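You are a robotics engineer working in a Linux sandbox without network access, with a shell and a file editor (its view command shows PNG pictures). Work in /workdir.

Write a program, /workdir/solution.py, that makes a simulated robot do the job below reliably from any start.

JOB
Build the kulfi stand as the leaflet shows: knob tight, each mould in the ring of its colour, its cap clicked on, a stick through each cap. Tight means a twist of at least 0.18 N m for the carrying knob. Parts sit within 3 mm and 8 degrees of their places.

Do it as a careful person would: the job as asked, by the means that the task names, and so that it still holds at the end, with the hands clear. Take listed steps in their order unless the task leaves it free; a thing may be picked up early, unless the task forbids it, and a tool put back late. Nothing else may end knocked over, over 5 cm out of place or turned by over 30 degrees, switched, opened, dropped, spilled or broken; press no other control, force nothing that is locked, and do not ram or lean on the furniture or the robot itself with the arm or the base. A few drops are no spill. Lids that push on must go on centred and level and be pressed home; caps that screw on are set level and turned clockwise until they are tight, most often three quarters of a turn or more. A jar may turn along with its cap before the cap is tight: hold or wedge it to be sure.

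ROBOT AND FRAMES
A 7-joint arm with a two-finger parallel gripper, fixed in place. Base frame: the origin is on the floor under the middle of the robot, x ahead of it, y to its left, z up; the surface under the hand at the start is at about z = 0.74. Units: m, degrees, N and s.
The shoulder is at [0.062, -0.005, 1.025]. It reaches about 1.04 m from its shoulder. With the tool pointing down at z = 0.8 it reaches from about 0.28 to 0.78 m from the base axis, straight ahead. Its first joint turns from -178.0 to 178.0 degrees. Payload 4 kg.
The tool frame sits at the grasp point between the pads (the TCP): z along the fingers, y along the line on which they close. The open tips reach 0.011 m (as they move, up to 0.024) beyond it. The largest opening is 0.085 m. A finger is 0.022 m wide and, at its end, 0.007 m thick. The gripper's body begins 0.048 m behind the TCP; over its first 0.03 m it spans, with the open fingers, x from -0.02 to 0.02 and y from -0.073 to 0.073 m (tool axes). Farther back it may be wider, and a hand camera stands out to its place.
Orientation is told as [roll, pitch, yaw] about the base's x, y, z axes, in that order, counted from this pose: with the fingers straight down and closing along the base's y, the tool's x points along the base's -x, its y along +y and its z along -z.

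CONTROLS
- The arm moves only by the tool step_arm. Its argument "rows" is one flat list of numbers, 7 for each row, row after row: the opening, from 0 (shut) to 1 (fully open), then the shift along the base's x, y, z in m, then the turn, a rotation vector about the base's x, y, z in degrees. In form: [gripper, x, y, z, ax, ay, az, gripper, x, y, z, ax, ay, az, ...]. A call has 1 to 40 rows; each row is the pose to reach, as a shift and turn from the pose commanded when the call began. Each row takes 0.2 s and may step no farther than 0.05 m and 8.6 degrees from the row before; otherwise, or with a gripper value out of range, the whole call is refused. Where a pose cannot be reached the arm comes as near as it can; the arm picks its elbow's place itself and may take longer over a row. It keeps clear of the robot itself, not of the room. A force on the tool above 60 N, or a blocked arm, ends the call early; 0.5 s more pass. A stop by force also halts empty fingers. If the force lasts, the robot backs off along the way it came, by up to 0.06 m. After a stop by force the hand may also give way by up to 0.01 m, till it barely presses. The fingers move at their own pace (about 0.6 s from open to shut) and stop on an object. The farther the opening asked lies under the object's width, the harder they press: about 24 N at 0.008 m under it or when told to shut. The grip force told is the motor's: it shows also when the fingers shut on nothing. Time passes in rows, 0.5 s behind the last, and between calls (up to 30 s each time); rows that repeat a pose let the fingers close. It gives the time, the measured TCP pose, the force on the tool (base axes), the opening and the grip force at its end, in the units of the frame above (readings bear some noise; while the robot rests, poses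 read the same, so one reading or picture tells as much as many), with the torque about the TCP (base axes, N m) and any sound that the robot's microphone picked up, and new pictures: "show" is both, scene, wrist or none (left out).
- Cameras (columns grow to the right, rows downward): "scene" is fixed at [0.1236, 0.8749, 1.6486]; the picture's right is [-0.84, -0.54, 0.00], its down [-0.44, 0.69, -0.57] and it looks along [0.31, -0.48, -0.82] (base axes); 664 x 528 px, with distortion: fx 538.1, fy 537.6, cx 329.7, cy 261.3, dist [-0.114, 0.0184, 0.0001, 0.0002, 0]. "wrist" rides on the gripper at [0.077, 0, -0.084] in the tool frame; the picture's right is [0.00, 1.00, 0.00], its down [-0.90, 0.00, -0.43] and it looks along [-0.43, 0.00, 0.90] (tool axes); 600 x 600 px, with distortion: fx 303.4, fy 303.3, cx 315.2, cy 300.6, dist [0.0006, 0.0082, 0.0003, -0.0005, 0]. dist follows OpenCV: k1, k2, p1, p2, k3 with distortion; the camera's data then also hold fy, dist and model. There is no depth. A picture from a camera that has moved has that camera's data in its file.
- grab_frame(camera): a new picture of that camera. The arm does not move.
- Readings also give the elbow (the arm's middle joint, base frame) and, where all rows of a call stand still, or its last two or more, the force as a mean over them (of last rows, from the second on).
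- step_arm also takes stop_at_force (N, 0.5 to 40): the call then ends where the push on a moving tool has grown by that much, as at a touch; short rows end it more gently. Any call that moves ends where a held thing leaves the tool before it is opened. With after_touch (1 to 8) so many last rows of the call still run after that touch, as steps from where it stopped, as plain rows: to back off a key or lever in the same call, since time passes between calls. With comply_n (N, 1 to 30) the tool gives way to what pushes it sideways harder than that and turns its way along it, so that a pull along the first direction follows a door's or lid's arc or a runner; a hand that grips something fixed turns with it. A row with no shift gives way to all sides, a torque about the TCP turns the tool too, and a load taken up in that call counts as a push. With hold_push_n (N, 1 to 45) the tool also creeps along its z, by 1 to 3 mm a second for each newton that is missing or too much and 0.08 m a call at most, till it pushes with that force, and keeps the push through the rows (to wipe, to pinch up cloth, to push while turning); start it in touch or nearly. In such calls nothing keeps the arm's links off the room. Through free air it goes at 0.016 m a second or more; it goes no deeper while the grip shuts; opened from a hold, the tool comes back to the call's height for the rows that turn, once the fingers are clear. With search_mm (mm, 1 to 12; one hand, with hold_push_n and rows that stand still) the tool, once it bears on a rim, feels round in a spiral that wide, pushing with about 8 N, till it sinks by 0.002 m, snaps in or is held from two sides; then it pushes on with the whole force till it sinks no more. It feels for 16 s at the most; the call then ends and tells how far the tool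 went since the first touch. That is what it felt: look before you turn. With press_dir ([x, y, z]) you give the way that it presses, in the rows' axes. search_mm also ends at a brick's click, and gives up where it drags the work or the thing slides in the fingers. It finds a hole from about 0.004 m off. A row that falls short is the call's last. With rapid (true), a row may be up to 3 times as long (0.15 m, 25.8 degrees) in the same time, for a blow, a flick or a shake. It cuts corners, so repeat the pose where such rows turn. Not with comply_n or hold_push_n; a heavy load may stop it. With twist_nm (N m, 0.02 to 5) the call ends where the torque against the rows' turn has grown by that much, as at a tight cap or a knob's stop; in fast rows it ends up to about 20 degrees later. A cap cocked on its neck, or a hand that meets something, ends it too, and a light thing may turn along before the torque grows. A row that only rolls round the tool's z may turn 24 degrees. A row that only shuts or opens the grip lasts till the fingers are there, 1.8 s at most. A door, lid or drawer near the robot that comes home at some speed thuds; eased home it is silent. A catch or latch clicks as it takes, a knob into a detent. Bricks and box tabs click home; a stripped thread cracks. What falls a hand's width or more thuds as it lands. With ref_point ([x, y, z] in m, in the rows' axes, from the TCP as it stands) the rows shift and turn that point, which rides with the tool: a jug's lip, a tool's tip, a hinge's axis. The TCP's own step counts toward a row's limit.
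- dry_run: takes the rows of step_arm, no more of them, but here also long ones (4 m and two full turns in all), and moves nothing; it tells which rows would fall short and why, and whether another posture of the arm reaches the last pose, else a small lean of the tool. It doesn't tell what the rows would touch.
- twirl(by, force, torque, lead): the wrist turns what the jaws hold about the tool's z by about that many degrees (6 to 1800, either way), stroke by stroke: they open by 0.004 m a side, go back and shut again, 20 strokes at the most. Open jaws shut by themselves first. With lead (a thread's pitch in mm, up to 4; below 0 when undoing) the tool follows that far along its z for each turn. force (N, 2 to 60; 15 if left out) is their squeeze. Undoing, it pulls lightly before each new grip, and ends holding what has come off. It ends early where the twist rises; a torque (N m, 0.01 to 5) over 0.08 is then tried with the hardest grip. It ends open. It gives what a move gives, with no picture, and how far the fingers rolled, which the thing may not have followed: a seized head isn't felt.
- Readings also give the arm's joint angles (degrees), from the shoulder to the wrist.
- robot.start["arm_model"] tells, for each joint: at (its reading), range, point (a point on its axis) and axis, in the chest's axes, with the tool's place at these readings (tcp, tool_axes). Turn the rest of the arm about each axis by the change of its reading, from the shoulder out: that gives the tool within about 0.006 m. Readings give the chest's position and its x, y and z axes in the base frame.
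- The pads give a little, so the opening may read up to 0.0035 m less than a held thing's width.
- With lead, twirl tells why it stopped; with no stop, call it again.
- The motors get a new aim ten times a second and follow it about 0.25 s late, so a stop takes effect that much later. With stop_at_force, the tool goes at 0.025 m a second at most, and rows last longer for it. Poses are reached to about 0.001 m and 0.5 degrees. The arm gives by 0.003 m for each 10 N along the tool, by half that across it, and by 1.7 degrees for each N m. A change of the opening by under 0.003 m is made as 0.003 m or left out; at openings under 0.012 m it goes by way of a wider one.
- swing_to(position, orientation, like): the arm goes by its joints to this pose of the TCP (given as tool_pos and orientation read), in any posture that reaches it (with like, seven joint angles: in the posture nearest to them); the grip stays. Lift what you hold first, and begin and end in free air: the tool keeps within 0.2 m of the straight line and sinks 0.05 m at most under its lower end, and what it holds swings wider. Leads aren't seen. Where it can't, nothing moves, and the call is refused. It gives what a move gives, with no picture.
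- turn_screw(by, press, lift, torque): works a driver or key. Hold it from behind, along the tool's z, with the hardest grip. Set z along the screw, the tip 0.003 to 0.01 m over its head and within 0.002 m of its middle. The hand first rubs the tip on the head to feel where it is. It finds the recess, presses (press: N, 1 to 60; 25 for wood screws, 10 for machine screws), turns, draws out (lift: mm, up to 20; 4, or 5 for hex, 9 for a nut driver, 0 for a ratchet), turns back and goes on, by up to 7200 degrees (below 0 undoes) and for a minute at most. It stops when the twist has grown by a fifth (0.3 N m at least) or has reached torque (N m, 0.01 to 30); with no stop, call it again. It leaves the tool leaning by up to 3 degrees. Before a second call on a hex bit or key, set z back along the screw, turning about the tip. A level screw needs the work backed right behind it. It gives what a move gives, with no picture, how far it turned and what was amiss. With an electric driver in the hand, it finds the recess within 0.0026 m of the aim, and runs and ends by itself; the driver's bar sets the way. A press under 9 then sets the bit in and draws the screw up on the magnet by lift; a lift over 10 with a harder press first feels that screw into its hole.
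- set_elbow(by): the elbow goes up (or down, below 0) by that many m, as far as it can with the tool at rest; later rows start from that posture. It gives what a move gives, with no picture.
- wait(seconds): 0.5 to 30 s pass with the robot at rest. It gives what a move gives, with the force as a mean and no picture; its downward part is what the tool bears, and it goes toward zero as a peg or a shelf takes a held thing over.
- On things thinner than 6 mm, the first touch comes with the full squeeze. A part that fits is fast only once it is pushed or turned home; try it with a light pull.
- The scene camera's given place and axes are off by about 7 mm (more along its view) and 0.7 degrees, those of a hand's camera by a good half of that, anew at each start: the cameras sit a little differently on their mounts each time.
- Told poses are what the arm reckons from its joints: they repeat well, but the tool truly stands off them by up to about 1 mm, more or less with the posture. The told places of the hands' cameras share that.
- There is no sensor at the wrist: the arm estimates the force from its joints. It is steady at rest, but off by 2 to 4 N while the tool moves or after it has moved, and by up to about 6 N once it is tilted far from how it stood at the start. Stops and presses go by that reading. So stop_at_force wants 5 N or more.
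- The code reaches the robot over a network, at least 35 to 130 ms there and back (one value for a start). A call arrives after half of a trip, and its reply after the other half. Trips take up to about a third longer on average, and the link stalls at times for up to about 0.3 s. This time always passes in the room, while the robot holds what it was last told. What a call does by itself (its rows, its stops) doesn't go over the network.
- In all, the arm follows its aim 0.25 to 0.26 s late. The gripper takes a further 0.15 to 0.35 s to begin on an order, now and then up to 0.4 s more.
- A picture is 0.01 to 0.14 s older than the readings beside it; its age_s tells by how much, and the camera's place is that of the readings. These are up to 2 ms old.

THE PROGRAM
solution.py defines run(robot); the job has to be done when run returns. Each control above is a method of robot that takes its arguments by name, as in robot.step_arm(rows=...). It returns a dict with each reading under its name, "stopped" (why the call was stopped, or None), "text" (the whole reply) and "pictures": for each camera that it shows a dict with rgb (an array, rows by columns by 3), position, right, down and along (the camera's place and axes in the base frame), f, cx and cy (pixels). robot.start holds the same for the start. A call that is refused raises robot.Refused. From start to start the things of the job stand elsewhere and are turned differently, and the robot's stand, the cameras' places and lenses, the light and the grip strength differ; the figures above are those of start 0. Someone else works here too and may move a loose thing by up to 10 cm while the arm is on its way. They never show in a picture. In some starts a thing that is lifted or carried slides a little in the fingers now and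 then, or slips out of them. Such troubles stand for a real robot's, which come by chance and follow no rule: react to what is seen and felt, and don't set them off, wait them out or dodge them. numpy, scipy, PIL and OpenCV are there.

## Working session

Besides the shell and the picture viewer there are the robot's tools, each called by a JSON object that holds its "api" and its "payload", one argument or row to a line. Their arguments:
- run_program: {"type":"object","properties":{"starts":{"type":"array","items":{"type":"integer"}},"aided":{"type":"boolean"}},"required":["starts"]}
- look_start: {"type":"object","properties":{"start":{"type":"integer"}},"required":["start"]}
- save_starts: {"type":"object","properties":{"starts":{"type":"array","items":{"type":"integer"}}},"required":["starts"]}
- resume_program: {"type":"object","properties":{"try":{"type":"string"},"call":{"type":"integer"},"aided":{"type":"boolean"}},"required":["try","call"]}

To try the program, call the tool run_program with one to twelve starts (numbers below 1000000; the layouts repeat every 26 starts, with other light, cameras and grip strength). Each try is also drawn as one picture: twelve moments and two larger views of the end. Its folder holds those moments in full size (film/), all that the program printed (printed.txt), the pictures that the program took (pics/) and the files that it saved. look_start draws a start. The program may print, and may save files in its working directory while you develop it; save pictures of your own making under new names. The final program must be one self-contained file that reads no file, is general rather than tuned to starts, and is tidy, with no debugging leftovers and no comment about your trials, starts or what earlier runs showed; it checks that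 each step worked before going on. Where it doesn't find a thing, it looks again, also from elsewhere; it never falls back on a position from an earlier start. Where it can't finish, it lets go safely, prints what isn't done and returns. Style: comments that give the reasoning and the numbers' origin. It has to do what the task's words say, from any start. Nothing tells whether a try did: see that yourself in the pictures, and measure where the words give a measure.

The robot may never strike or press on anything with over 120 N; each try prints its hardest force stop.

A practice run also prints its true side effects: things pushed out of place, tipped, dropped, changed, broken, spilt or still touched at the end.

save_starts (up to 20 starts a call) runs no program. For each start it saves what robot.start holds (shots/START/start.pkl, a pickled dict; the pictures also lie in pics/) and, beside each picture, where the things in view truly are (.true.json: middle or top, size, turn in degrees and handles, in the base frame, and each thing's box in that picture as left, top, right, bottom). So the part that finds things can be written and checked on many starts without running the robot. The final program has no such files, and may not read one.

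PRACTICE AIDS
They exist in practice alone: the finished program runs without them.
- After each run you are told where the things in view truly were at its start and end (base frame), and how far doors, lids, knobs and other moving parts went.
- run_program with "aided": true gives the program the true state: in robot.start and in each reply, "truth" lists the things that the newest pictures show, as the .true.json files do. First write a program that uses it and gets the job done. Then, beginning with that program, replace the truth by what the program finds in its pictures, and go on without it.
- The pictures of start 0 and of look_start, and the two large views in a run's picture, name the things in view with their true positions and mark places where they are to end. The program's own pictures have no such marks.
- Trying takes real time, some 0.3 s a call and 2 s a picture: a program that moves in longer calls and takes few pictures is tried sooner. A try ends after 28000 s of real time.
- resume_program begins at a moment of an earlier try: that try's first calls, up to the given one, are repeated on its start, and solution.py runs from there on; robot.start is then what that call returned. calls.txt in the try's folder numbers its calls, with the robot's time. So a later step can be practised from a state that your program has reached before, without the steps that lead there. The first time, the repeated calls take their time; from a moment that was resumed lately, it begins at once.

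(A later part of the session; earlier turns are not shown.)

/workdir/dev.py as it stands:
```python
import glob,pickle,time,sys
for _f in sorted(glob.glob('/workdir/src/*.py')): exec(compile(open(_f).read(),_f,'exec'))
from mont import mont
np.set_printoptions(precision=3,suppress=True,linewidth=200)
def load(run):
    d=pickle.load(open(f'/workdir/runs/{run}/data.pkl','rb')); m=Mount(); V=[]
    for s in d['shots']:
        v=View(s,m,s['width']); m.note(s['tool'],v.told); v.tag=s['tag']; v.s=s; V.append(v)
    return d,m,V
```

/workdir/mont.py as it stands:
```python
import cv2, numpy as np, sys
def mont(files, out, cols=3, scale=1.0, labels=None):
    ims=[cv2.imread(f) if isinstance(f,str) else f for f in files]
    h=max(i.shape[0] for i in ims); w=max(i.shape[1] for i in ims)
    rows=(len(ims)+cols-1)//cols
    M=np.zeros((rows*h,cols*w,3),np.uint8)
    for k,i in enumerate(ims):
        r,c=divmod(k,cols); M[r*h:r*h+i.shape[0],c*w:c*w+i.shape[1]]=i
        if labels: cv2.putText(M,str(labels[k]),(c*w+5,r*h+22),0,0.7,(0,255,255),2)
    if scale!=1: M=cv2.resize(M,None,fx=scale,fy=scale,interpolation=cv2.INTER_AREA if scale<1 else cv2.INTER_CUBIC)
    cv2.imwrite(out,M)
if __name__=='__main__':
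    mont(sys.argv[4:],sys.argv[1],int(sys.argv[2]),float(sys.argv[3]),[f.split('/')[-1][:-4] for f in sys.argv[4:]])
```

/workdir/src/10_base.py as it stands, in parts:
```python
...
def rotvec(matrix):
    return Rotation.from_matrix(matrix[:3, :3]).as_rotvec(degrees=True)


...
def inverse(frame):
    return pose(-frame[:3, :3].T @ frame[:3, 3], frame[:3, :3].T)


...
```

{"api": "run_program", "payload": {
  "starts": [0,3,4,5,8,11,14,16,20,22,23,25],
  "aided": true
}}

```text
start 0: the program ran to its end; ended at 71 s after 28 calls; force stops 0; side effects: none; picture: runs/008_start0/film.png
truly, at the start (base frame, m): kulfi stand middle [0.628, 0.313, 0.806], turned -90.0 degrees; drip dish middle [0.705, 0.505, 0.759], turned -90.0 degrees; holder plate middle [0.493, 0.656, 0.765], turned -154.0 degrees; spacer tube middle [0.57, 0.181, 0.771], turned -17.0 degrees; red mould middle [0.715, 0.017, 0.786], turned -90.0 degrees; bamboo stick middle [0.53, 0.157, 0.812], turned -90.0 degrees; yellow mould middle [0.501, 0.008, 0.786], turned -6.0 degrees; bamboo stick middle [0.53, 0.122, 0.812], turned -90.0 degrees; green mould middle [0.814, 0.052, 0.776], turned -56.0 degrees; bamboo stick middle [0.53, 0.087, 0.812], turned -90.0 degrees; blue mould middle [0.715, 0.087, 0.786], turned -90.0 degrees; bamboo stick middle [0.53, 0.052, 0.812], turned -90.0 degrees; carrying knob middle [0.483, 0.138, 0.766], turned -63.0 degrees; red mould cap middle [0.641, 0.161, 0.76], turned -94.0 degrees; yellow mould cap middle [0.802, -0.099, 0.75], turned -114.0 degrees; green mould cap middle [0.63, 0.087, 0.76], turned -90.0 degrees
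truly, at the end (base frame, m): kulfi stand middle [0.628, 0.313, 0.806], turned -90.0 degrees; drip dish middle [0.705, 0.505, 0.759], turned -90.0 degrees; holder plate middle [0.493, 0.656, 0.765], turned -154.0 degrees; spacer tube middle [0.57, 0.181, 0.771], turned -17.0 degrees; red mould middle [0.715, 0.017, 0.786], turned -90.0 degrees; bamboo stick middle [0.53, 0.157, 0.812], turned -90.0 degrees; yellow mould middle [0.501, 0.008, 0.786], turned -6.0 degrees; bamboo stick middle [0.53, 0.122, 0.812], turned -90.0 degrees; green mould middle [0.814, 0.052, 0.776], turned -56.0 degrees; bamboo stick middle [0.53, 0.087, 0.812], turned -90.0 degrees; blue mould middle [0.715, 0.087, 0.786], turned -90.0 degrees; bamboo stick middle [0.53, 0.052, 0.812], turned -90.0 degrees; carrying knob middle [0.483, 0.138, 0.766], turned -63.0 degrees; red mould cap middle [0.641, 0.161, 0.76], turned -94.0 degrees; yellow mould cap middle [0.802, -0.099, 0.75], turned -114.0 degrees; green mould cap middle [0.63, 0.087, 0.76], turned -90.0 degrees

start 3: the program ran to its end; ended at 61 s after 28 calls; force stops 0; side effects: none; picture: runs/008_start3/film.png
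truly, at the start (base frame, m): kulfi stand middle [0.306, -0.593, 0.806], turned -5.0 degrees; drip dish middle [0.505, -0.655, 0.759], turned -180.0 degrees; holder plate middle [0.639, -0.438, 0.766], turned -117.0 degrees; spacer tube middle [0.114, -0.518, 0.771], turned 37.0 degrees; red mould middle [0.017, -0.665, 0.786], turned -180.0 degrees; bamboo stick middle [0.157, -0.48, 0.812], turned 180.0 degrees; yellow mould middle [0.157, -0.665, 0.786], turned 180.0 degrees; bamboo stick middle [0.122, -0.48, 0.812], turned -180.0 degrees; green mould middle [-0.038, -0.737, 0.776], turned 159.0 degrees; bamboo stick middle [0.087, -0.48, 0.812], turned 180.0 degrees; blue mould middle [0.087, -0.696, 0.786], turned 9.0 degrees; bamboo stick middle [0.052, -0.48, 0.812], turned -180.0 degrees; carrying knob middle [0.064, -0.436, 0.766], turned 154.0 degrees; red mould cap middle [0.157, -0.58, 0.76], turned 180.0 degrees; yellow mould cap middle [-0.053, -0.58, 0.76], turned 180.0 degrees; green mould cap middle [0.087, -0.58, 0.76], turned 180.0 degrees
truly, at the end (base frame, m): kulfi stand middle [0.306, -0.593, 0.806], turned -5.0 degrees; drip dish middle [0.505, -0.655, 0.759], turned -180.0 degrees; holder plate middle [0.639, -0.438, 0.766], turned -117.0 degrees; spacer tube middle [0.114, -0.518, 0.771], turned 37.0 degrees; red mould middle [0.017, -0.665, 0.786], turned -180.0 degrees; bamboo stick middle [0.157, -0.48, 0.812], turned 180.0 degrees; yellow mould middle [0.157, -0.665, 0.786], turned 180.0 degrees; bamboo stick middle [0.122, -0.48, 0.812], turned -180.0 degrees; green mould middle [-0.038, -0.737, 0.776], turned 159.0 degrees; bamboo stick middle [0.087, -0.48, 0.812], turned 180.0 degrees; blue mould middle [0.087, -0.696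, 0.786], turned 9.0 degrees; bamboo stick middle [0.052, -0.48, 0.812], turned -180.0 degrees; carrying knob middle [0.064, -0.436, 0.766], turned 154.0 degrees; red mould cap middle [0.157, -0.58, 0.76], turned 180.0 degrees; yellow mould cap middle [-0.053, -0.58, 0.76], turned 180.0 degrees; green mould cap middle [0.087, -0.58, 0.76], turned 180.0 degrees

start 4: the program ran to its end; ended at 69 s after 28 calls; force stops 0; side effects: none; picture: runs/008_start4/film.png
truly, at the start (base frame, m): kulfi stand middle [0.66, 0.215, 0.806], turned -90.0 degrees; drip dish middle [0.705, 0.405, 0.759], turned -90.0 degrees; holder plate middle [0.511, 0.481, 0.767], turned 101.0 degrees; spacer tube middle [0.518, 0.093, 0.771], turned -109.0 degrees; red mould middle [0.715, -0.083, 0.786], turned -90.0 degrees; bamboo stick middle [0.53, 0.057, 0.812], turned -90.0 degrees; yellow mould middle [0.567, 0.064, 0.786], turned 93.0 degrees; bamboo stick middle [0.53, 0.022, 0.812], turned -90.0 degrees; green mould middle [0.791, -0.063, 0.776], turned -37.0 degrees; bamboo stick middle [0.53, -0.013, 0.812], turned -90.0 degrees; blue mould middle [0.512, -0.104, 0.786], turned -177.0 degrees; bamboo stick middle [0.53, -0.048, 0.812], turned -90.0 degrees; carrying knob middle [0.571, -0.175, 0.766], turned 105.0 degrees; red mould cap middle [0.636, 0.075, 0.76], turned 114.0 degrees; yellow mould cap middle [0.654, -0.184, 0.76], turned 173.0 degrees; green mould cap middle [0.63, -0.013, 0.76], turned -90.0 degrees
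truly, at the end (base frame, m): kulfi stand middle [0.66, 0.215, 0.806], turned -90.0 degrees; drip dish middle [0.705, 0.405, 0.759], turned -90.0 degrees; holder plate middle [0.511, 0.481, 0.767], turned 101.0 degrees; spacer tube middle [0.518, 0.093, 0.771], turned -109.0 degrees; red mould middle [0.715, -0.083, 0.786], turned -90.0 degrees; bamboo stick middle [0.53, 0.057, 0.812], turned -90.0 degrees; yellow mould middle [0.567, 0.064, 0.786], turned 93.0 degrees; bamboo stick middle [0.53, 0.022, 0.812], turned -90.0 degrees; green mould middle [0.791, -0.063, 0.776], turned -37.0 degrees; bamboo stick middle [0.53, -0.013, 0.812], turned -90.0 degrees; blue mould middle [0.512, -0.104, 0.786], turned -177.0 degrees; bamboo stick middle [0.53, -0.048, 0.812], turned -90.0 degrees; carrying knob middle [0.571, -0.175, 0.766], turned 105.0 degrees; red mould cap middle [0.636, 0.075, 0.76], turned 114.0 degrees; yellow mould cap middle [0.654, -0.184, 0.76], turned 173.0 degrees; green mould cap middle [0.63, -0.013, 0.76], turned -90.0 degrees

start 5: the program ran to its end; ended at 65 s after 28 calls; force stops 0; side effects: none; picture: runs/008_start5/film.png
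truly, at the start (base frame, m): kulfi stand middle [0.491, -0.477, 0.806], turned -135.0 degrees; drip dish middle [0.682, -0.374, 0.759], turned -135.0 degrees; holder plate middle [0.626, -0.169, 0.767], turned -137.0 degrees; spacer tube middle [0.287, -0.58, 0.771], turned 16.0 degrees; red mould middle [0.341, -0.741, 0.786], turned -135.0 degrees; bamboo stick middle [0.309, -0.511, 0.812], turned -135.0 degrees; yellow mould middle [0.366, -0.462, 0.758], turned 170.0 degrees; bamboo stick middle [0.284, -0.536, 0.812], turned -135.0 degrees; green mould middle [0.397, -0.775, 0.776], turned -13.0 degrees; bamboo stick middle [0.259, -0.561, 0.812], turned -135.0 degrees; blue mould middle [0.41, -0.651, 0.786], turned -83.0 degrees; bamboo stick middle [0.235, -0.586, 0.812], turned -135.0 degrees; carrying knob middle [0.06, -0.728, 0.756], turned 162.0 degrees; red mould cap middle [0.38, -0.582, 0.76], turned -135.0 degrees; yellow mould cap middle [0.196, -0.761, 0.758], turned -151.0 degrees; green mould cap middle [0.283, -0.668, 0.76], turned 140.0 degrees
truly, at the end (base frame, m): kulfi stand middle [0.491, -0.477, 0.806], turned -135.0 degrees; drip dish middle [0.682, -0.374, 0.759], turned -135.0 degrees; holder plate middle [0.626, -0.169, 0.767], turned -137.0 degrees; spacer tube middle [0.287, -0.58, 0.771], turned 16.0 degrees; red mould middle [0.341, -0.741, 0.786], turned -135.0 degrees; bamboo stick middle [0.309, -0.511, 0.812], turned -135.0 degrees; yellow mould middle [0.366, -0.462, 0.758], turned 170.0 degrees; bamboo stick middle [0.284, -0.536, 0.812], turned -135.0 degrees; green mould middle [0.397, -0.775, 0.776], turned -13.0 degrees; bamboo stick middle [0.259, -0.561, 0.812], turned -135.0 degrees; blue mould middle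 [0.41, -0.651, 0.786], turned -83.0 degrees; bamboo stick middle [0.235, -0.586, 0.812], turned -135.0 degrees; carrying knob middle [0.06, -0.728, 0.756], turned 162.0 degrees; red mould cap middle [0.38, -0.582, 0.76], turned -135.0 degrees; yellow mould cap middle [0.196, -0.761, 0.758], turned -151.0 degrees; green mould cap middle [0.283, -0.668, 0.76], turned 140.0 degrees

start 8: the program ran to its end; ended at 70 s after 28 calls; force stops 0; side effects: none; picture: runs/008_start8/film.png
truly, at the start (base frame, m): kulfi stand middle [0.621, 0.211, 0.806], turned -92.0 degrees; drip dish middle [0.705, 0.405, 0.759], turned -90.0 degrees; holder plate middle [0.503, 0.48, 0.767], turned -124.0 degrees; spacer tube middle [0.569, 0.029, 0.771], turned 36.0 degrees; red mould middle [0.738, 0.047, 0.786], turned 18.0 degrees; bamboo stick middle [0.522, 0.043, 0.812], turned -88.0 degrees; yellow mould middle [0.575, -0.106, 0.786], turned 71.0 degrees; bamboo stick middle [0.524, 0.009, 0.812], turned -88.0 degrees; green mould middle [0.716, -0.158, 0.786], turned -88.0 degrees; bamboo stick middle [0.525, -0.026, 0.812], turned -88.0 degrees; blue mould middle [0.71, -0.019, 0.786], turned -88.0 degrees; bamboo stick middle [0.527, -0.061, 0.812], turned -88.0 degrees; carrying knob middle [0.417, -0.198, 0.757], turned 83.0 degrees; red mould cap middle [0.622, 0.048, 0.76], turned -88.0 degrees; yellow mould cap middle [0.783, -0.16, 0.75], turned 51.0 degrees; green mould cap middle [0.625, -0.022, 0.76], turned -88.0 degrees
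truly, at the end (base frame, m): kulfi stand middle [0.621, 0.211, 0.806], turned -92.0 degrees; drip dish middle [0.705, 0.405, 0.759], turned -90.0 degrees; holder plate middle [0.503, 0.48, 0.767], turned -124.0 degrees; spacer tube middle [0.569, 0.029, 0.771], turned 36.0 degrees; red mould middle [0.738, 0.047, 0.786], turned 18.0 degrees; bamboo stick middle [0.522, 0.043, 0.812], turned -88.0 degrees; yellow mould middle [0.575, -0.106, 0.786], turned 71.0 degrees; bamboo stick middle [0.524, 0.009, 0.812], turned -88.0 degrees; green mould middle [0.716, -0.158, 0.786], turned -88.0 degrees; bamboo stick middle [0.525, -0.026, 0.812], turned -88.0 degrees; blue mould middle [0.71, -0.019, 0.786], turned -88.0 degrees; bamboo stick middle [0.527, -0.061, 0.812], turned -88.0 degrees; carrying knob middle [0.417, -0.198, 0.757], turned 83.0 degrees; red mould cap middle [0.622, 0.048, 0.76], turned -88.0 degrees; yellow mould cap middle [0.783, -0.16, 0.75], turned 51.0 degrees; green mould cap middle [0.625, -0.022, 0.76], turned -88.0 degrees

start 11: the program ran to its end; ended at 69 s after 28 calls; force stops 0; side effects: none; picture: runs/008_start11/film.png
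truly, at the start (base frame, m): kulfi stand middle [0.668, 0.367, 0.806], turned -90.0 degrees; drip dish middle [0.757, 0.557, 0.759], turned -90.0 degrees; holder plate middle [0.55, 0.682, 0.767], turned -69.0 degrees; spacer tube middle [0.547, 0.042, 0.771], turned 121.0 degrees; red mould middle [0.762, 0.05, 0.786], turned -93.0 degrees; bamboo stick middle [0.584, 0.2, 0.812], turned -93.0 degrees; yellow mould middle [0.739, 0.197, 0.786], turned 109.0 degrees; bamboo stick middle [0.583, 0.165, 0.812], turned -93.0 degrees; green mould middle [0.793, -0.026, 0.786], turned 177.0 degrees; bamboo stick middle [0.581, 0.13, 0.812], turned -93.0 degrees; blue mould middle [0.765, 0.12, 0.786], turned -93.0 degrees; bamboo stick middle [0.579, 0.095, 0.812], turned -93.0 degrees; carrying knob middle [0.581, -0.032, 0.766], turned -136.0 degrees; red mould cap middle [0.635, 0.22, 0.76], turned 47.0 degrees; yellow mould cap middle [0.688, -0.045, 0.76], turned -100.0 degrees; green mould cap middle [0.681, 0.125, 0.76], turned -93.0 degrees
truly, at the end (base frame, m): kulfi stand middle [0.668, 0.367, 0.806], turned -90.0 degrees; drip dish middle [0.757, 0.557, 0.759], turned -90.0 degrees; holder plate middle [0.55, 0.682, 0.767], turned -69.0 degrees; spacer tube middle [0.547, 0.042, 0.771], turned 121.0 degrees; red mould middle [0.762, 0.05, 0.786], turned -93.0 degrees; bamboo stick middle [0.584, 0.2, 0.812], turned -93.0 degrees; yellow mould middle [0.739, 0.197, 0.786], turned 109.0 degrees; bamboo stick middle [0.583, 0.165, 0.812], turned -93.0 degrees; green mould middle [0.793, -0.026, 0.786], turned 177.0 degrees; bamboo stick middle [0.581, 0.13, 0.812], turned -93.0 degrees; blue mould middle [0.765, 0.12, 0.786], turned -93.0 degrees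; bamboo stick middle [0.579, 0.095, 0.812], turned -93.0 degrees; carrying knob middle [0.581, -0.032, 0.766], turned -136.0 degrees; red mould cap middle [0.635, 0.22, 0.76], turned 47.0 degrees; yellow mould cap middle [0.688, -0.045, 0.76], turned -100.0 degrees; green mould cap middle [0.681, 0.125, 0.76], turned -93.0 degrees

start 14: the program ran to its end; ended at 65 s after 28 calls; force stops 0; side effects: none; picture: runs/008_start14/film.png
truly, at the start (base frame, m): kulfi stand middle [0.554, -0.398, 0.806], turned -136.0 degrees; drip dish middle [0.758, -0.308, 0.759], turned -135.0 degrees; holder plate middle [0.651, -0.134, 0.766], turned -172.0 degrees; spacer tube middle [0.38, -0.503, 0.771], turned -134.0 degrees; red mould middle [0.387, -0.697, 0.786], turned -151.0 degrees; bamboo stick middle [0.38, -0.441, 0.812], turned -135.0 degrees; yellow mould middle [0.473, -0.538, 0.786], turned -167.0 degrees; bamboo stick middle [0.355, -0.465, 0.812], turned -135.0 degrees; green mould middle [0.401, -0.796, 0.758], turned -148.0 degrees; bamboo stick middle [0.33, -0.49, 0.812], turned -135.0 degrees; blue mould middle [0.461, -0.621, 0.786], turned -135.0 degrees; bamboo stick middle [0.305, -0.515, 0.812], turned -135.0 degrees; carrying knob middle [0.23, -0.643, 0.766], turned 24.0 degrees; red mould cap middle [0.431, -0.465, 0.76], turned 99.0 degrees; yellow mould cap middle [0.286, -0.698, 0.76], turned -75.0 degrees; green mould cap middle [0.401, -0.561, 0.76], turned -135.0 degrees
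truly, at the end (base frame, m): kulfi stand middle [0.554, -0.398, 0.806], turned -136.0 degrees; drip dish middle [0.758, -0.308, 0.759], turned -135.0 degrees; holder plate middle [0.651, -0.134, 0.766], turned -172.0 degrees; spacer tube middle [0.38, -0.503, 0.771], turned -134.0 degrees; red mould middle [0.387, -0.697, 0.786], turned -151.0 degrees; bamboo stick middle [0.38, -0.441, 0.812], turned -135.0 degrees; yellow mould middle [0.473, -0.538, 0.786], turned -167.0 degrees; bamboo stick middle [0.355, -0.465, 0.812], turned -135.0 degrees; green mould middle [0.401, -0.796, 0.758], turned -148.0 degrees; bamboo stick middle [0.33, -0.49, 0.812], turned -135.0 degrees; blue mould middle [0.461, -0.621, 0.786], turned -135.0 degrees; bamboo stick middle [0.305, -0.515, 0.812], turned -135.0 degrees; carrying knob middle [0.23, -0.643, 0.766], turned 24.0 degrees; red mould cap middle [0.431, -0.465, 0.76], turned 99.0 degrees; yellow mould cap middle [0.286, -0.698, 0.76], turned -75.0 degrees; green mould cap middle [0.401, -0.561, 0.76], turned -135.0 degrees

start 16: the program ran to its end; ended at 63 s after 28 calls; force stops 0; side effects: none; picture: runs/008_start16/film.png
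truly, at the start (base frame, m): kulfi stand middle [0.608, 0.323, 0.806], turned 177.0 degrees; drip dish middle [0.705, 0.505, 0.759], turned -90.0 degrees; holder plate middle [0.52, 0.539, 0.767], turned -81.0 degrees; spacer tube middle [0.494, 0.131, 0.771], turned 144.0 degrees; red mould middle [0.728, 0.128, 0.786], turned -164.0 degrees; bamboo stick middle [0.53, 0.157, 0.812], turned -90.0 degrees; yellow mould middle [0.755, 0.238, 0.758], turned -2.0 degrees; bamboo stick middle [0.53, 0.122, 0.812], turned -90.0 degrees; green mould middle [0.786, -0.082, 0.776], turned -130.0 degrees; bamboo stick middle [0.53, 0.087, 0.812], turned -90.0 degrees; blue mould middle [0.572, 0.099, 0.786], turned -1.0 degrees; bamboo stick middle [0.53, 0.052, 0.812], turned -90.0 degrees; carrying knob middle [0.488, -0.169, 0.756], turned -33.0 degrees; red mould cap middle [0.602, 0.194, 0.76], turned 131.0 degrees; yellow mould cap middle [0.765, 0.04, 0.757], turned 28.0 degrees; green mould cap middle [0.63, 0.087, 0.76], turned -90.0 degrees
truly, at the end (base frame, m): kulfi stand middle [0.608, 0.323, 0.806], turned 177.0 degrees; drip dish middle [0.705, 0.505, 0.759], turned -90.0 degrees; holder plate middle [0.52, 0.539, 0.767], turned -81.0 degrees; spacer tube middle [0.494, 0.131, 0.771], turned 144.0 degrees; red mould middle [0.728, 0.128, 0.786], turned -164.0 degrees; bamboo stick middle [0.53, 0.157, 0.812], turned -90.0 degrees; yellow mould middle [0.755, 0.238, 0.758], turned -2.0 degrees; bamboo stick middle [0.53, 0.122, 0.812], turned -90.0 degrees; green mould middle [0.786, -0.082, 0.776], turned -130.0 degrees; bamboo stick middle [0.53, 0.087, 0.812], turned -90.0 degrees; blue mould middle [0.572, 0.099, 0.786], turned -1.0 degrees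; bamboo stick middle [0.53, 0.052, 0.812], turned -90.0 degrees; red mould cap middle [0.602, 0.194, 0.76], turned 131.0 degrees; yellow mould cap middle [0.765, 0.04, 0.757], turned 28.0 degrees; green mould cap middle [0.63, 0.087, 0.76], turned -90.0 degrees; blue mould cap middle [0.663, -0.033, 0.76], turned 20.0 degrees

start 20: the program ran to its end; ended at 61 s after 28 calls; force stops 0; side effects: none; picture: runs/008_start20/film.png
truly, at the start (base frame, m): kulfi stand middle [0.362, -0.567, 0.806], turned -175.0 degrees; drip dish middle [0.556, -0.651, 0.759], turned 179.0 degrees; holder plate middle [0.568, -0.466, 0.767], turned -11.0 degrees; spacer tube middle [0.057, -0.48, 0.771], turned -180.0 degrees; red mould middle [0.01, -0.627, 0.786], turned 54.0 degrees; bamboo stick middle [0.207, -0.48, 0.812], turned 180.0 degrees; yellow mould middle [0.207, -0.665, 0.786], turned -180.0 degrees; bamboo stick middle [0.172, -0.48, 0.812], turned -180.0 degrees; green mould middle [-0.024, -0.748, 0.776], turned 92.0 degrees; bamboo stick middle [0.137, -0.48, 0.812], turned 180.0 degrees; blue mould middle [0.137, -0.665, 0.786], turned -180.0 degrees; bamboo stick middle [0.102, -0.48, 0.812], turned -180.0 degrees; carrying knob middle [0.199, -0.435, 0.766], turned 56.0 degrees; red mould cap middle [0.227, -0.599, 0.76], turned 107.0 degrees; yellow mould cap middle [0.07, -0.725, 0.755], turned -84.0 degrees; green mould cap middle [0.137, -0.58, 0.76], turned 180.0 degrees
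truly, at the end (base frame, m): kulfi stand middle [0.362, -0.567, 0.806], turned -175.0 degrees; drip dish middle [0.556, -0.651, 0.759], turned 179.0 degrees; holder plate middle [0.568, -0.466, 0.767], turned -11.0 degrees; red mould middle [0.01, -0.627, 0.786], turned 54.0 degrees; bamboo stick middle [0.207, -0.48, 0.812], turned 180.0 degrees; yellow mould middle [0.207, -0.665, 0.786], turned -180.0 degrees; green mould middle [-0.024, -0.748, 0.776], turned 92.0 degrees; blue mould middle [0.137, -0.665, 0.786], turned -180.0 degrees; carrying knob middle [0.199, -0.435, 0.766], turned 56.0 degrees; red mould cap middle [0.227, -0.599, 0.76], turned 107.0 degrees; yellow mould cap middle [0.07, -0.725, 0.755], turned -84.0 degrees; green mould cap middle [0.137, -0.58, 0.76], turned 180.0 degrees; plate board middle [0.592, -0.567, 0.749], turned 179.0 degrees; mould board middle [0.102, -0.565, 0.759], turned -180.0 degrees

start 22: the program ran to its end; ended at 62 s after 28 calls; force stops 0; side effects: none; picture: runs/008_start22/film.png
truly, at the start (base frame, m): kulfi stand middle [0.73, 0.157, 0.806], turned -88.0 degrees; drip dish middle [0.755, 0.355, 0.759], turned -90.0 degrees; holder plate middle [0.546, 0.418, 0.767], turned 119.0 degrees; spacer tube middle [0.63, -0.155, 0.771], turned -58.0 degrees; red mould middle [0.737, -0.144, 0.786], turned 89.0 degrees; bamboo stick middle [0.58, 0.007, 0.812], turned -90.0 degrees; yellow mould middle [0.765, 0.007, 0.786], turned -90.0 degrees; bamboo stick middle [0.58, -0.028, 0.812], turned -90.0 degrees; green mould middle [0.819, -0.211, 0.776], turned -98.0 degrees; bamboo stick middle [0.58, -0.063, 0.812], turned -90.0 degrees; blue mould middle [0.765, -0.063,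 0.786], turned -90.0 degrees; bamboo stick middle [0.58, -0.098, 0.812], turned -90.0 degrees; carrying knob middle [0.528, -0.219, 0.766], turned -164.0 degrees; red mould cap middle [0.68, 0.007, 0.76], turned -90.0 degrees; yellow mould cap middle [0.713, -0.248, 0.759], turned 179.0 degrees; green mould cap middle [0.68, -0.063, 0.76], turned -90.0 degrees
truly, at the end (base frame, m): kulfi stand middle [0.73, 0.157, 0.806], turned -88.0 degrees; drip dish middle [0.755, 0.355, 0.759], turned -90.0 degrees; holder plate middle [0.546, 0.418, 0.767], turned 119.0 degrees; red mould middle [0.737, -0.144, 0.786], turned 89.0 degrees; bamboo stick middle [0.58, 0.007, 0.812], turned -90.0 degrees; yellow mould middle [0.765, 0.007, 0.786], turned -90.0 degrees; bamboo stick middle [0.58, -0.028, 0.812], turned -90.0 degrees; green mould middle [0.819, -0.211, 0.776], turned -98.0 degrees; bamboo stick middle [0.58, -0.063, 0.812], turned -90.0 degrees; blue mould middle [0.765, -0.063, 0.786], turned -90.0 degrees; red mould cap middle [0.68, 0.007, 0.76], turned -90.0 degrees; yellow mould cap middle [0.713, -0.248, 0.759], turned 179.0 degrees; green mould cap middle [0.68, -0.063, 0.76], turned -90.0 degrees; mould board middle [0.665, -0.098, 0.759], turned -90.0 degrees; plate board middle [0.67, 0.39, 0.749], turned -90.0 degrees

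start 23: the program ran to its end; ended at 65 s after 28 calls; force stops 0; side effects: none; picture: runs/008_start23/film.png
truly, at the start (base frame, m): kulfi stand middle [0.667, 0.211, 0.806], turned -91.0 degrees; drip dish middle [0.705, 0.405, 0.759], turned -90.0 degrees; holder plate middle [0.491, 0.455, 0.767], turned -50.0 degrees; spacer tube middle [0.504, -0.051, 0.771], turned 84.0 degrees; red mould middle [0.677, -0.123, 0.786], turned 132.0 degrees; bamboo stick middle [0.53, 0.057, 0.812], turned -90.0 degrees; yellow mould middle [0.741, 0.089, 0.786], turned -169.0 degrees; bamboo stick middle [0.53, 0.022, 0.812], turned -90.0 degrees; green mould middle [0.792, -0.182, 0.758], turned 123.0 degrees; bamboo stick middle [0.53, -0.013, 0.812], turned -90.0 degrees; blue mould middle [0.715, -0.013, 0.786], turned -90.0 degrees; bamboo stick middle [0.53, -0.048, 0.812], turned -90.0 degrees; carrying knob middle [0.412, -0.003, 0.756], turned -83.0 degrees; red mould cap middle [0.604, 0.062, 0.76], turned 107.0 degrees; yellow mould cap middle [0.782, -0.056, 0.75], turned 125.0 degrees; green mould cap middle [0.63, -0.013, 0.76], turned -90.0 degrees
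truly, at the end (base frame, m): kulfi stand middle [0.667, 0.211, 0.806], turned -91.0 degrees; drip dish middle [0.705, 0.405, 0.759], turned -90.0 degrees; holder plate middle [0.491, 0.455, 0.767], turned -50.0 degrees; spacer tube middle [0.504, -0.051, 0.771], turned 84.0 degrees; red mould middle [0.677, -0.123, 0.786], turned 132.0 degrees; bamboo stick middle [0.53, 0.057, 0.812], turned -90.0 degrees; yellow mould middle [0.741, 0.089, 0.786], turned -169.0 degrees; bamboo stick middle [0.53, 0.022, 0.812], turned -90.0 degrees; green mould middle [0.792, -0.182, 0.758], turned 123.0 degrees; bamboo stick middle [0.53, -0.013, 0.812], turned -90.0 degrees; blue mould middle [0.715, -0.013, 0.786], turned -90.0 degrees; bamboo stick middle [0.53, -0.048, 0.812], turned -90.0 degrees; carrying knob middle [0.412, -0.003, 0.756], turned -83.0 degrees; red mould cap middle [0.604, 0.062, 0.76], turned 107.0 degrees; yellow mould cap middle [0.782, -0.056, 0.75], turned 125.0 degrees; green mould cap middle [0.63, -0.013, 0.76], turned -90.0 degrees

start 25: the program ran to its end; ended at 66 s after 28 calls; force stops 0; side effects: none; picture: runs/008_start25/film.png
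truly, at the start (base frame, m): kulfi stand middle [0.694, 0.113, 0.806], turned -87.0 degrees; drip dish middle [0.743, 0.306, 0.759], turned -90.0 degrees; holder plate middle [0.529, 0.455, 0.765], turned -153.0 degrees; spacer tube middle [0.613, -0.166, 0.771], turned -102.0 degrees; red mould middle [0.765, -0.183, 0.786], turned -90.0 degrees; bamboo stick middle [0.58, -0.043, 0.812], turned -90.0 degrees; yellow mould middle [0.678, -0.225, 0.786], turned -157.0 degrees; bamboo stick middle [0.58, -0.078, 0.812], turned -90.0 degrees; green mould middle [0.69, -0.329, 0.758], turned 177.0 degrees; bamboo stick middle [0.58, -0.113, 0.812], turned -90.0 degrees; blue mould middle [0.765, -0.113, 0.786], turned -90.0 degrees; bamboo stick middle [0.58, -0.148, 0.812], turned -90.0 degrees; carrying knob middle [0.453, -0.043, 0.756], turned 146.0 degrees; red mould cap middle [0.68, -0.043, 0.76], turned -90.0 degrees; yellow mould cap middle [0.829, -0.248, 0.755], turned -85.0 degrees; green mould cap middle [0.68, -0.113, 0.76], turned -90.0 degrees
truly, at the end (base frame, m): kulfi stand middle [0.694, 0.113, 0.806], turned -87.0 degrees; drip dish middle [0.743, 0.306, 0.759], turned -90.0 degrees; holder plate middle [0.529, 0.455, 0.765], turned -153.0 degrees; spacer tube middle [0.613, -0.166, 0.771], turned -102.0 degrees; red mould middle [0.765, -0.183, 0.786], turned -90.0 degrees; bamboo stick middle [0.58, -0.043, 0.812], turned -90.0 degrees; yellow mould middle [0.678, -0.225, 0.786], turned -157.0 degrees; bamboo stick middle [0.58, -0.078, 0.812], turned -90.0 degrees; green mould middle [0.69, -0.329, 0.758], turned 177.0 degrees; bamboo stick middle [0.58, -0.113, 0.812], turned -90.0 degrees; blue mould middle [0.765, -0.113, 0.786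], turned -90.0 degrees; bamboo stick middle [0.58, -0.148, 0.812], turned -90.0 degrees; carrying knob middle [0.453, -0.043, 0.756], turned 146.0 degrees; red mould cap middle [0.68, -0.043, 0.76], turned -90.0 degrees; yellow mould cap middle [0.829, -0.248, 0.755], turned -85.0 degrees; green mould cap middle [0.68, -0.113, 0.76], turned -90.0 degrees
```

```bash
cd /workdir; ls -la --time-style=full-iso runs/008*/data.pkl | cut -c40-; cat > t1b.py <<'E'
from dev import *
for r in ('008_start0','008_start11'):
  d,m,V=load(r)
  for v in V[:4]:
    s=v.s; print(*[np.r_[(s[k]-s['aim'])[:3,3]*1e3,rotvec(s[k]@inverse(s['aim']))].round(1) for k in ('t0','t1','t2')])
  print([round(v.s['q'][2]) for v in V])
ims=[]
for r in (16,25):
    d,m,V=load(f'008_start{r}'); ims+=[v.rgb[:420,:,::-1] for v in V[:10]]
mont(ims,'v/a.png',5,0.62)
E
python3 t1b.py
```

```text
01-03 08:39:36.977749246 +0000 runs/008_start0/data.pkl
01-03 08:39:45.725350013 +0000 runs/008_start11/data.pkl
01-03 08:39:55.793623936 +0000 runs/008_start14/data.pkl
01-03 08:39:43.862125960 +0000 runs/008_start16/data.pkl
01-03 08:39:53.957695281 +0000 runs/008_start20/data.pkl
01-03 08:39:32.241622942 +0000 runs/008_start22/data.pkl
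01-03 08:39:50.334782920 +0000 runs/008_start23/data.pkl
01-03 08:39:37.561623167 +0000 runs/008_start25/data.pkl
01-03 08:39:42.958284123 +0000 runs/008_start3/data.pkl
01-03 08:39:59.213624080 +0000 runs/008_start4/data.pkl
01-03 08:39:55.669623930 +0000 runs/008_start5/data.pkl
01-03 08:39:35.197623067 +0000 runs/008_start8/data.pkl
[ 0.1 -1.  -0.3 -0.  -0.1 -0.2] [ 0.3 -0.4 -0.3  0.1 -0.  -0.1] [ 0.3 -0.4 -0.2  0.1 -0.  -0.1]
[ 0.4  0.1  0.1 -0.   0.1 -0.2] [ 0.5 -0.   0.2 -0.   0.2 -0.2] [ 0.5 -0.   0.1 -0.   0.2 -0.2]
[ 0.4 -0.1 -0.4  0.5 -0.1 -0.3] [ 0.1  0.  -0.2  0.4 -0.2 -0.2] [ 0.1  0.  -0.2  0.4 -0.2 -0.2]
[-0.3 -0.7 -0.2 -0.1 -0.2 -0.4] [-0.1 -0.5 -0.3 -0.  -0.1 -0.4] [-0.1 -0.5 -0.1 -0.  -0.1 -0.4]
[1, -59, 47, -18, 24, -10, 2, -12, 4, 16, -8]
[ 0.5 -0.8  0.8  0.2 -0.3 -0.4] [ 0.2 -0.4  0.3  0.2 -0.2 -0.3] [ 0.2 -0.4  0.4  0.2 -0.2 -0.3]
[-0.2 -0.6  0.7  0.2  0.4 -0.1] [-0.2 -0.5  0.6  0.3  0.4 -0.2] [-0.3 -0.5  0.6  0.2  0.4 -0.2]
[ 0.3 -0.6  0.7  0.4 -0.3 -0.3] [ 0.1 -0.5  0.5  0.3 -0.3 -0.1] [ 0.1 -0.5  0.6  0.3 -0.3 -0.1]
[ 0.2 -0.3 -0.2  0.   0.2 -0.2] [ 0.  -0.1 -0.3  0.2  0.2 -0.3] [ 0.  -0.1 -0.1  0.2  0.2 -0.3]
[2, -59, 24, -31, 2, -30, -14, -30, -19, -7, -31]
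```

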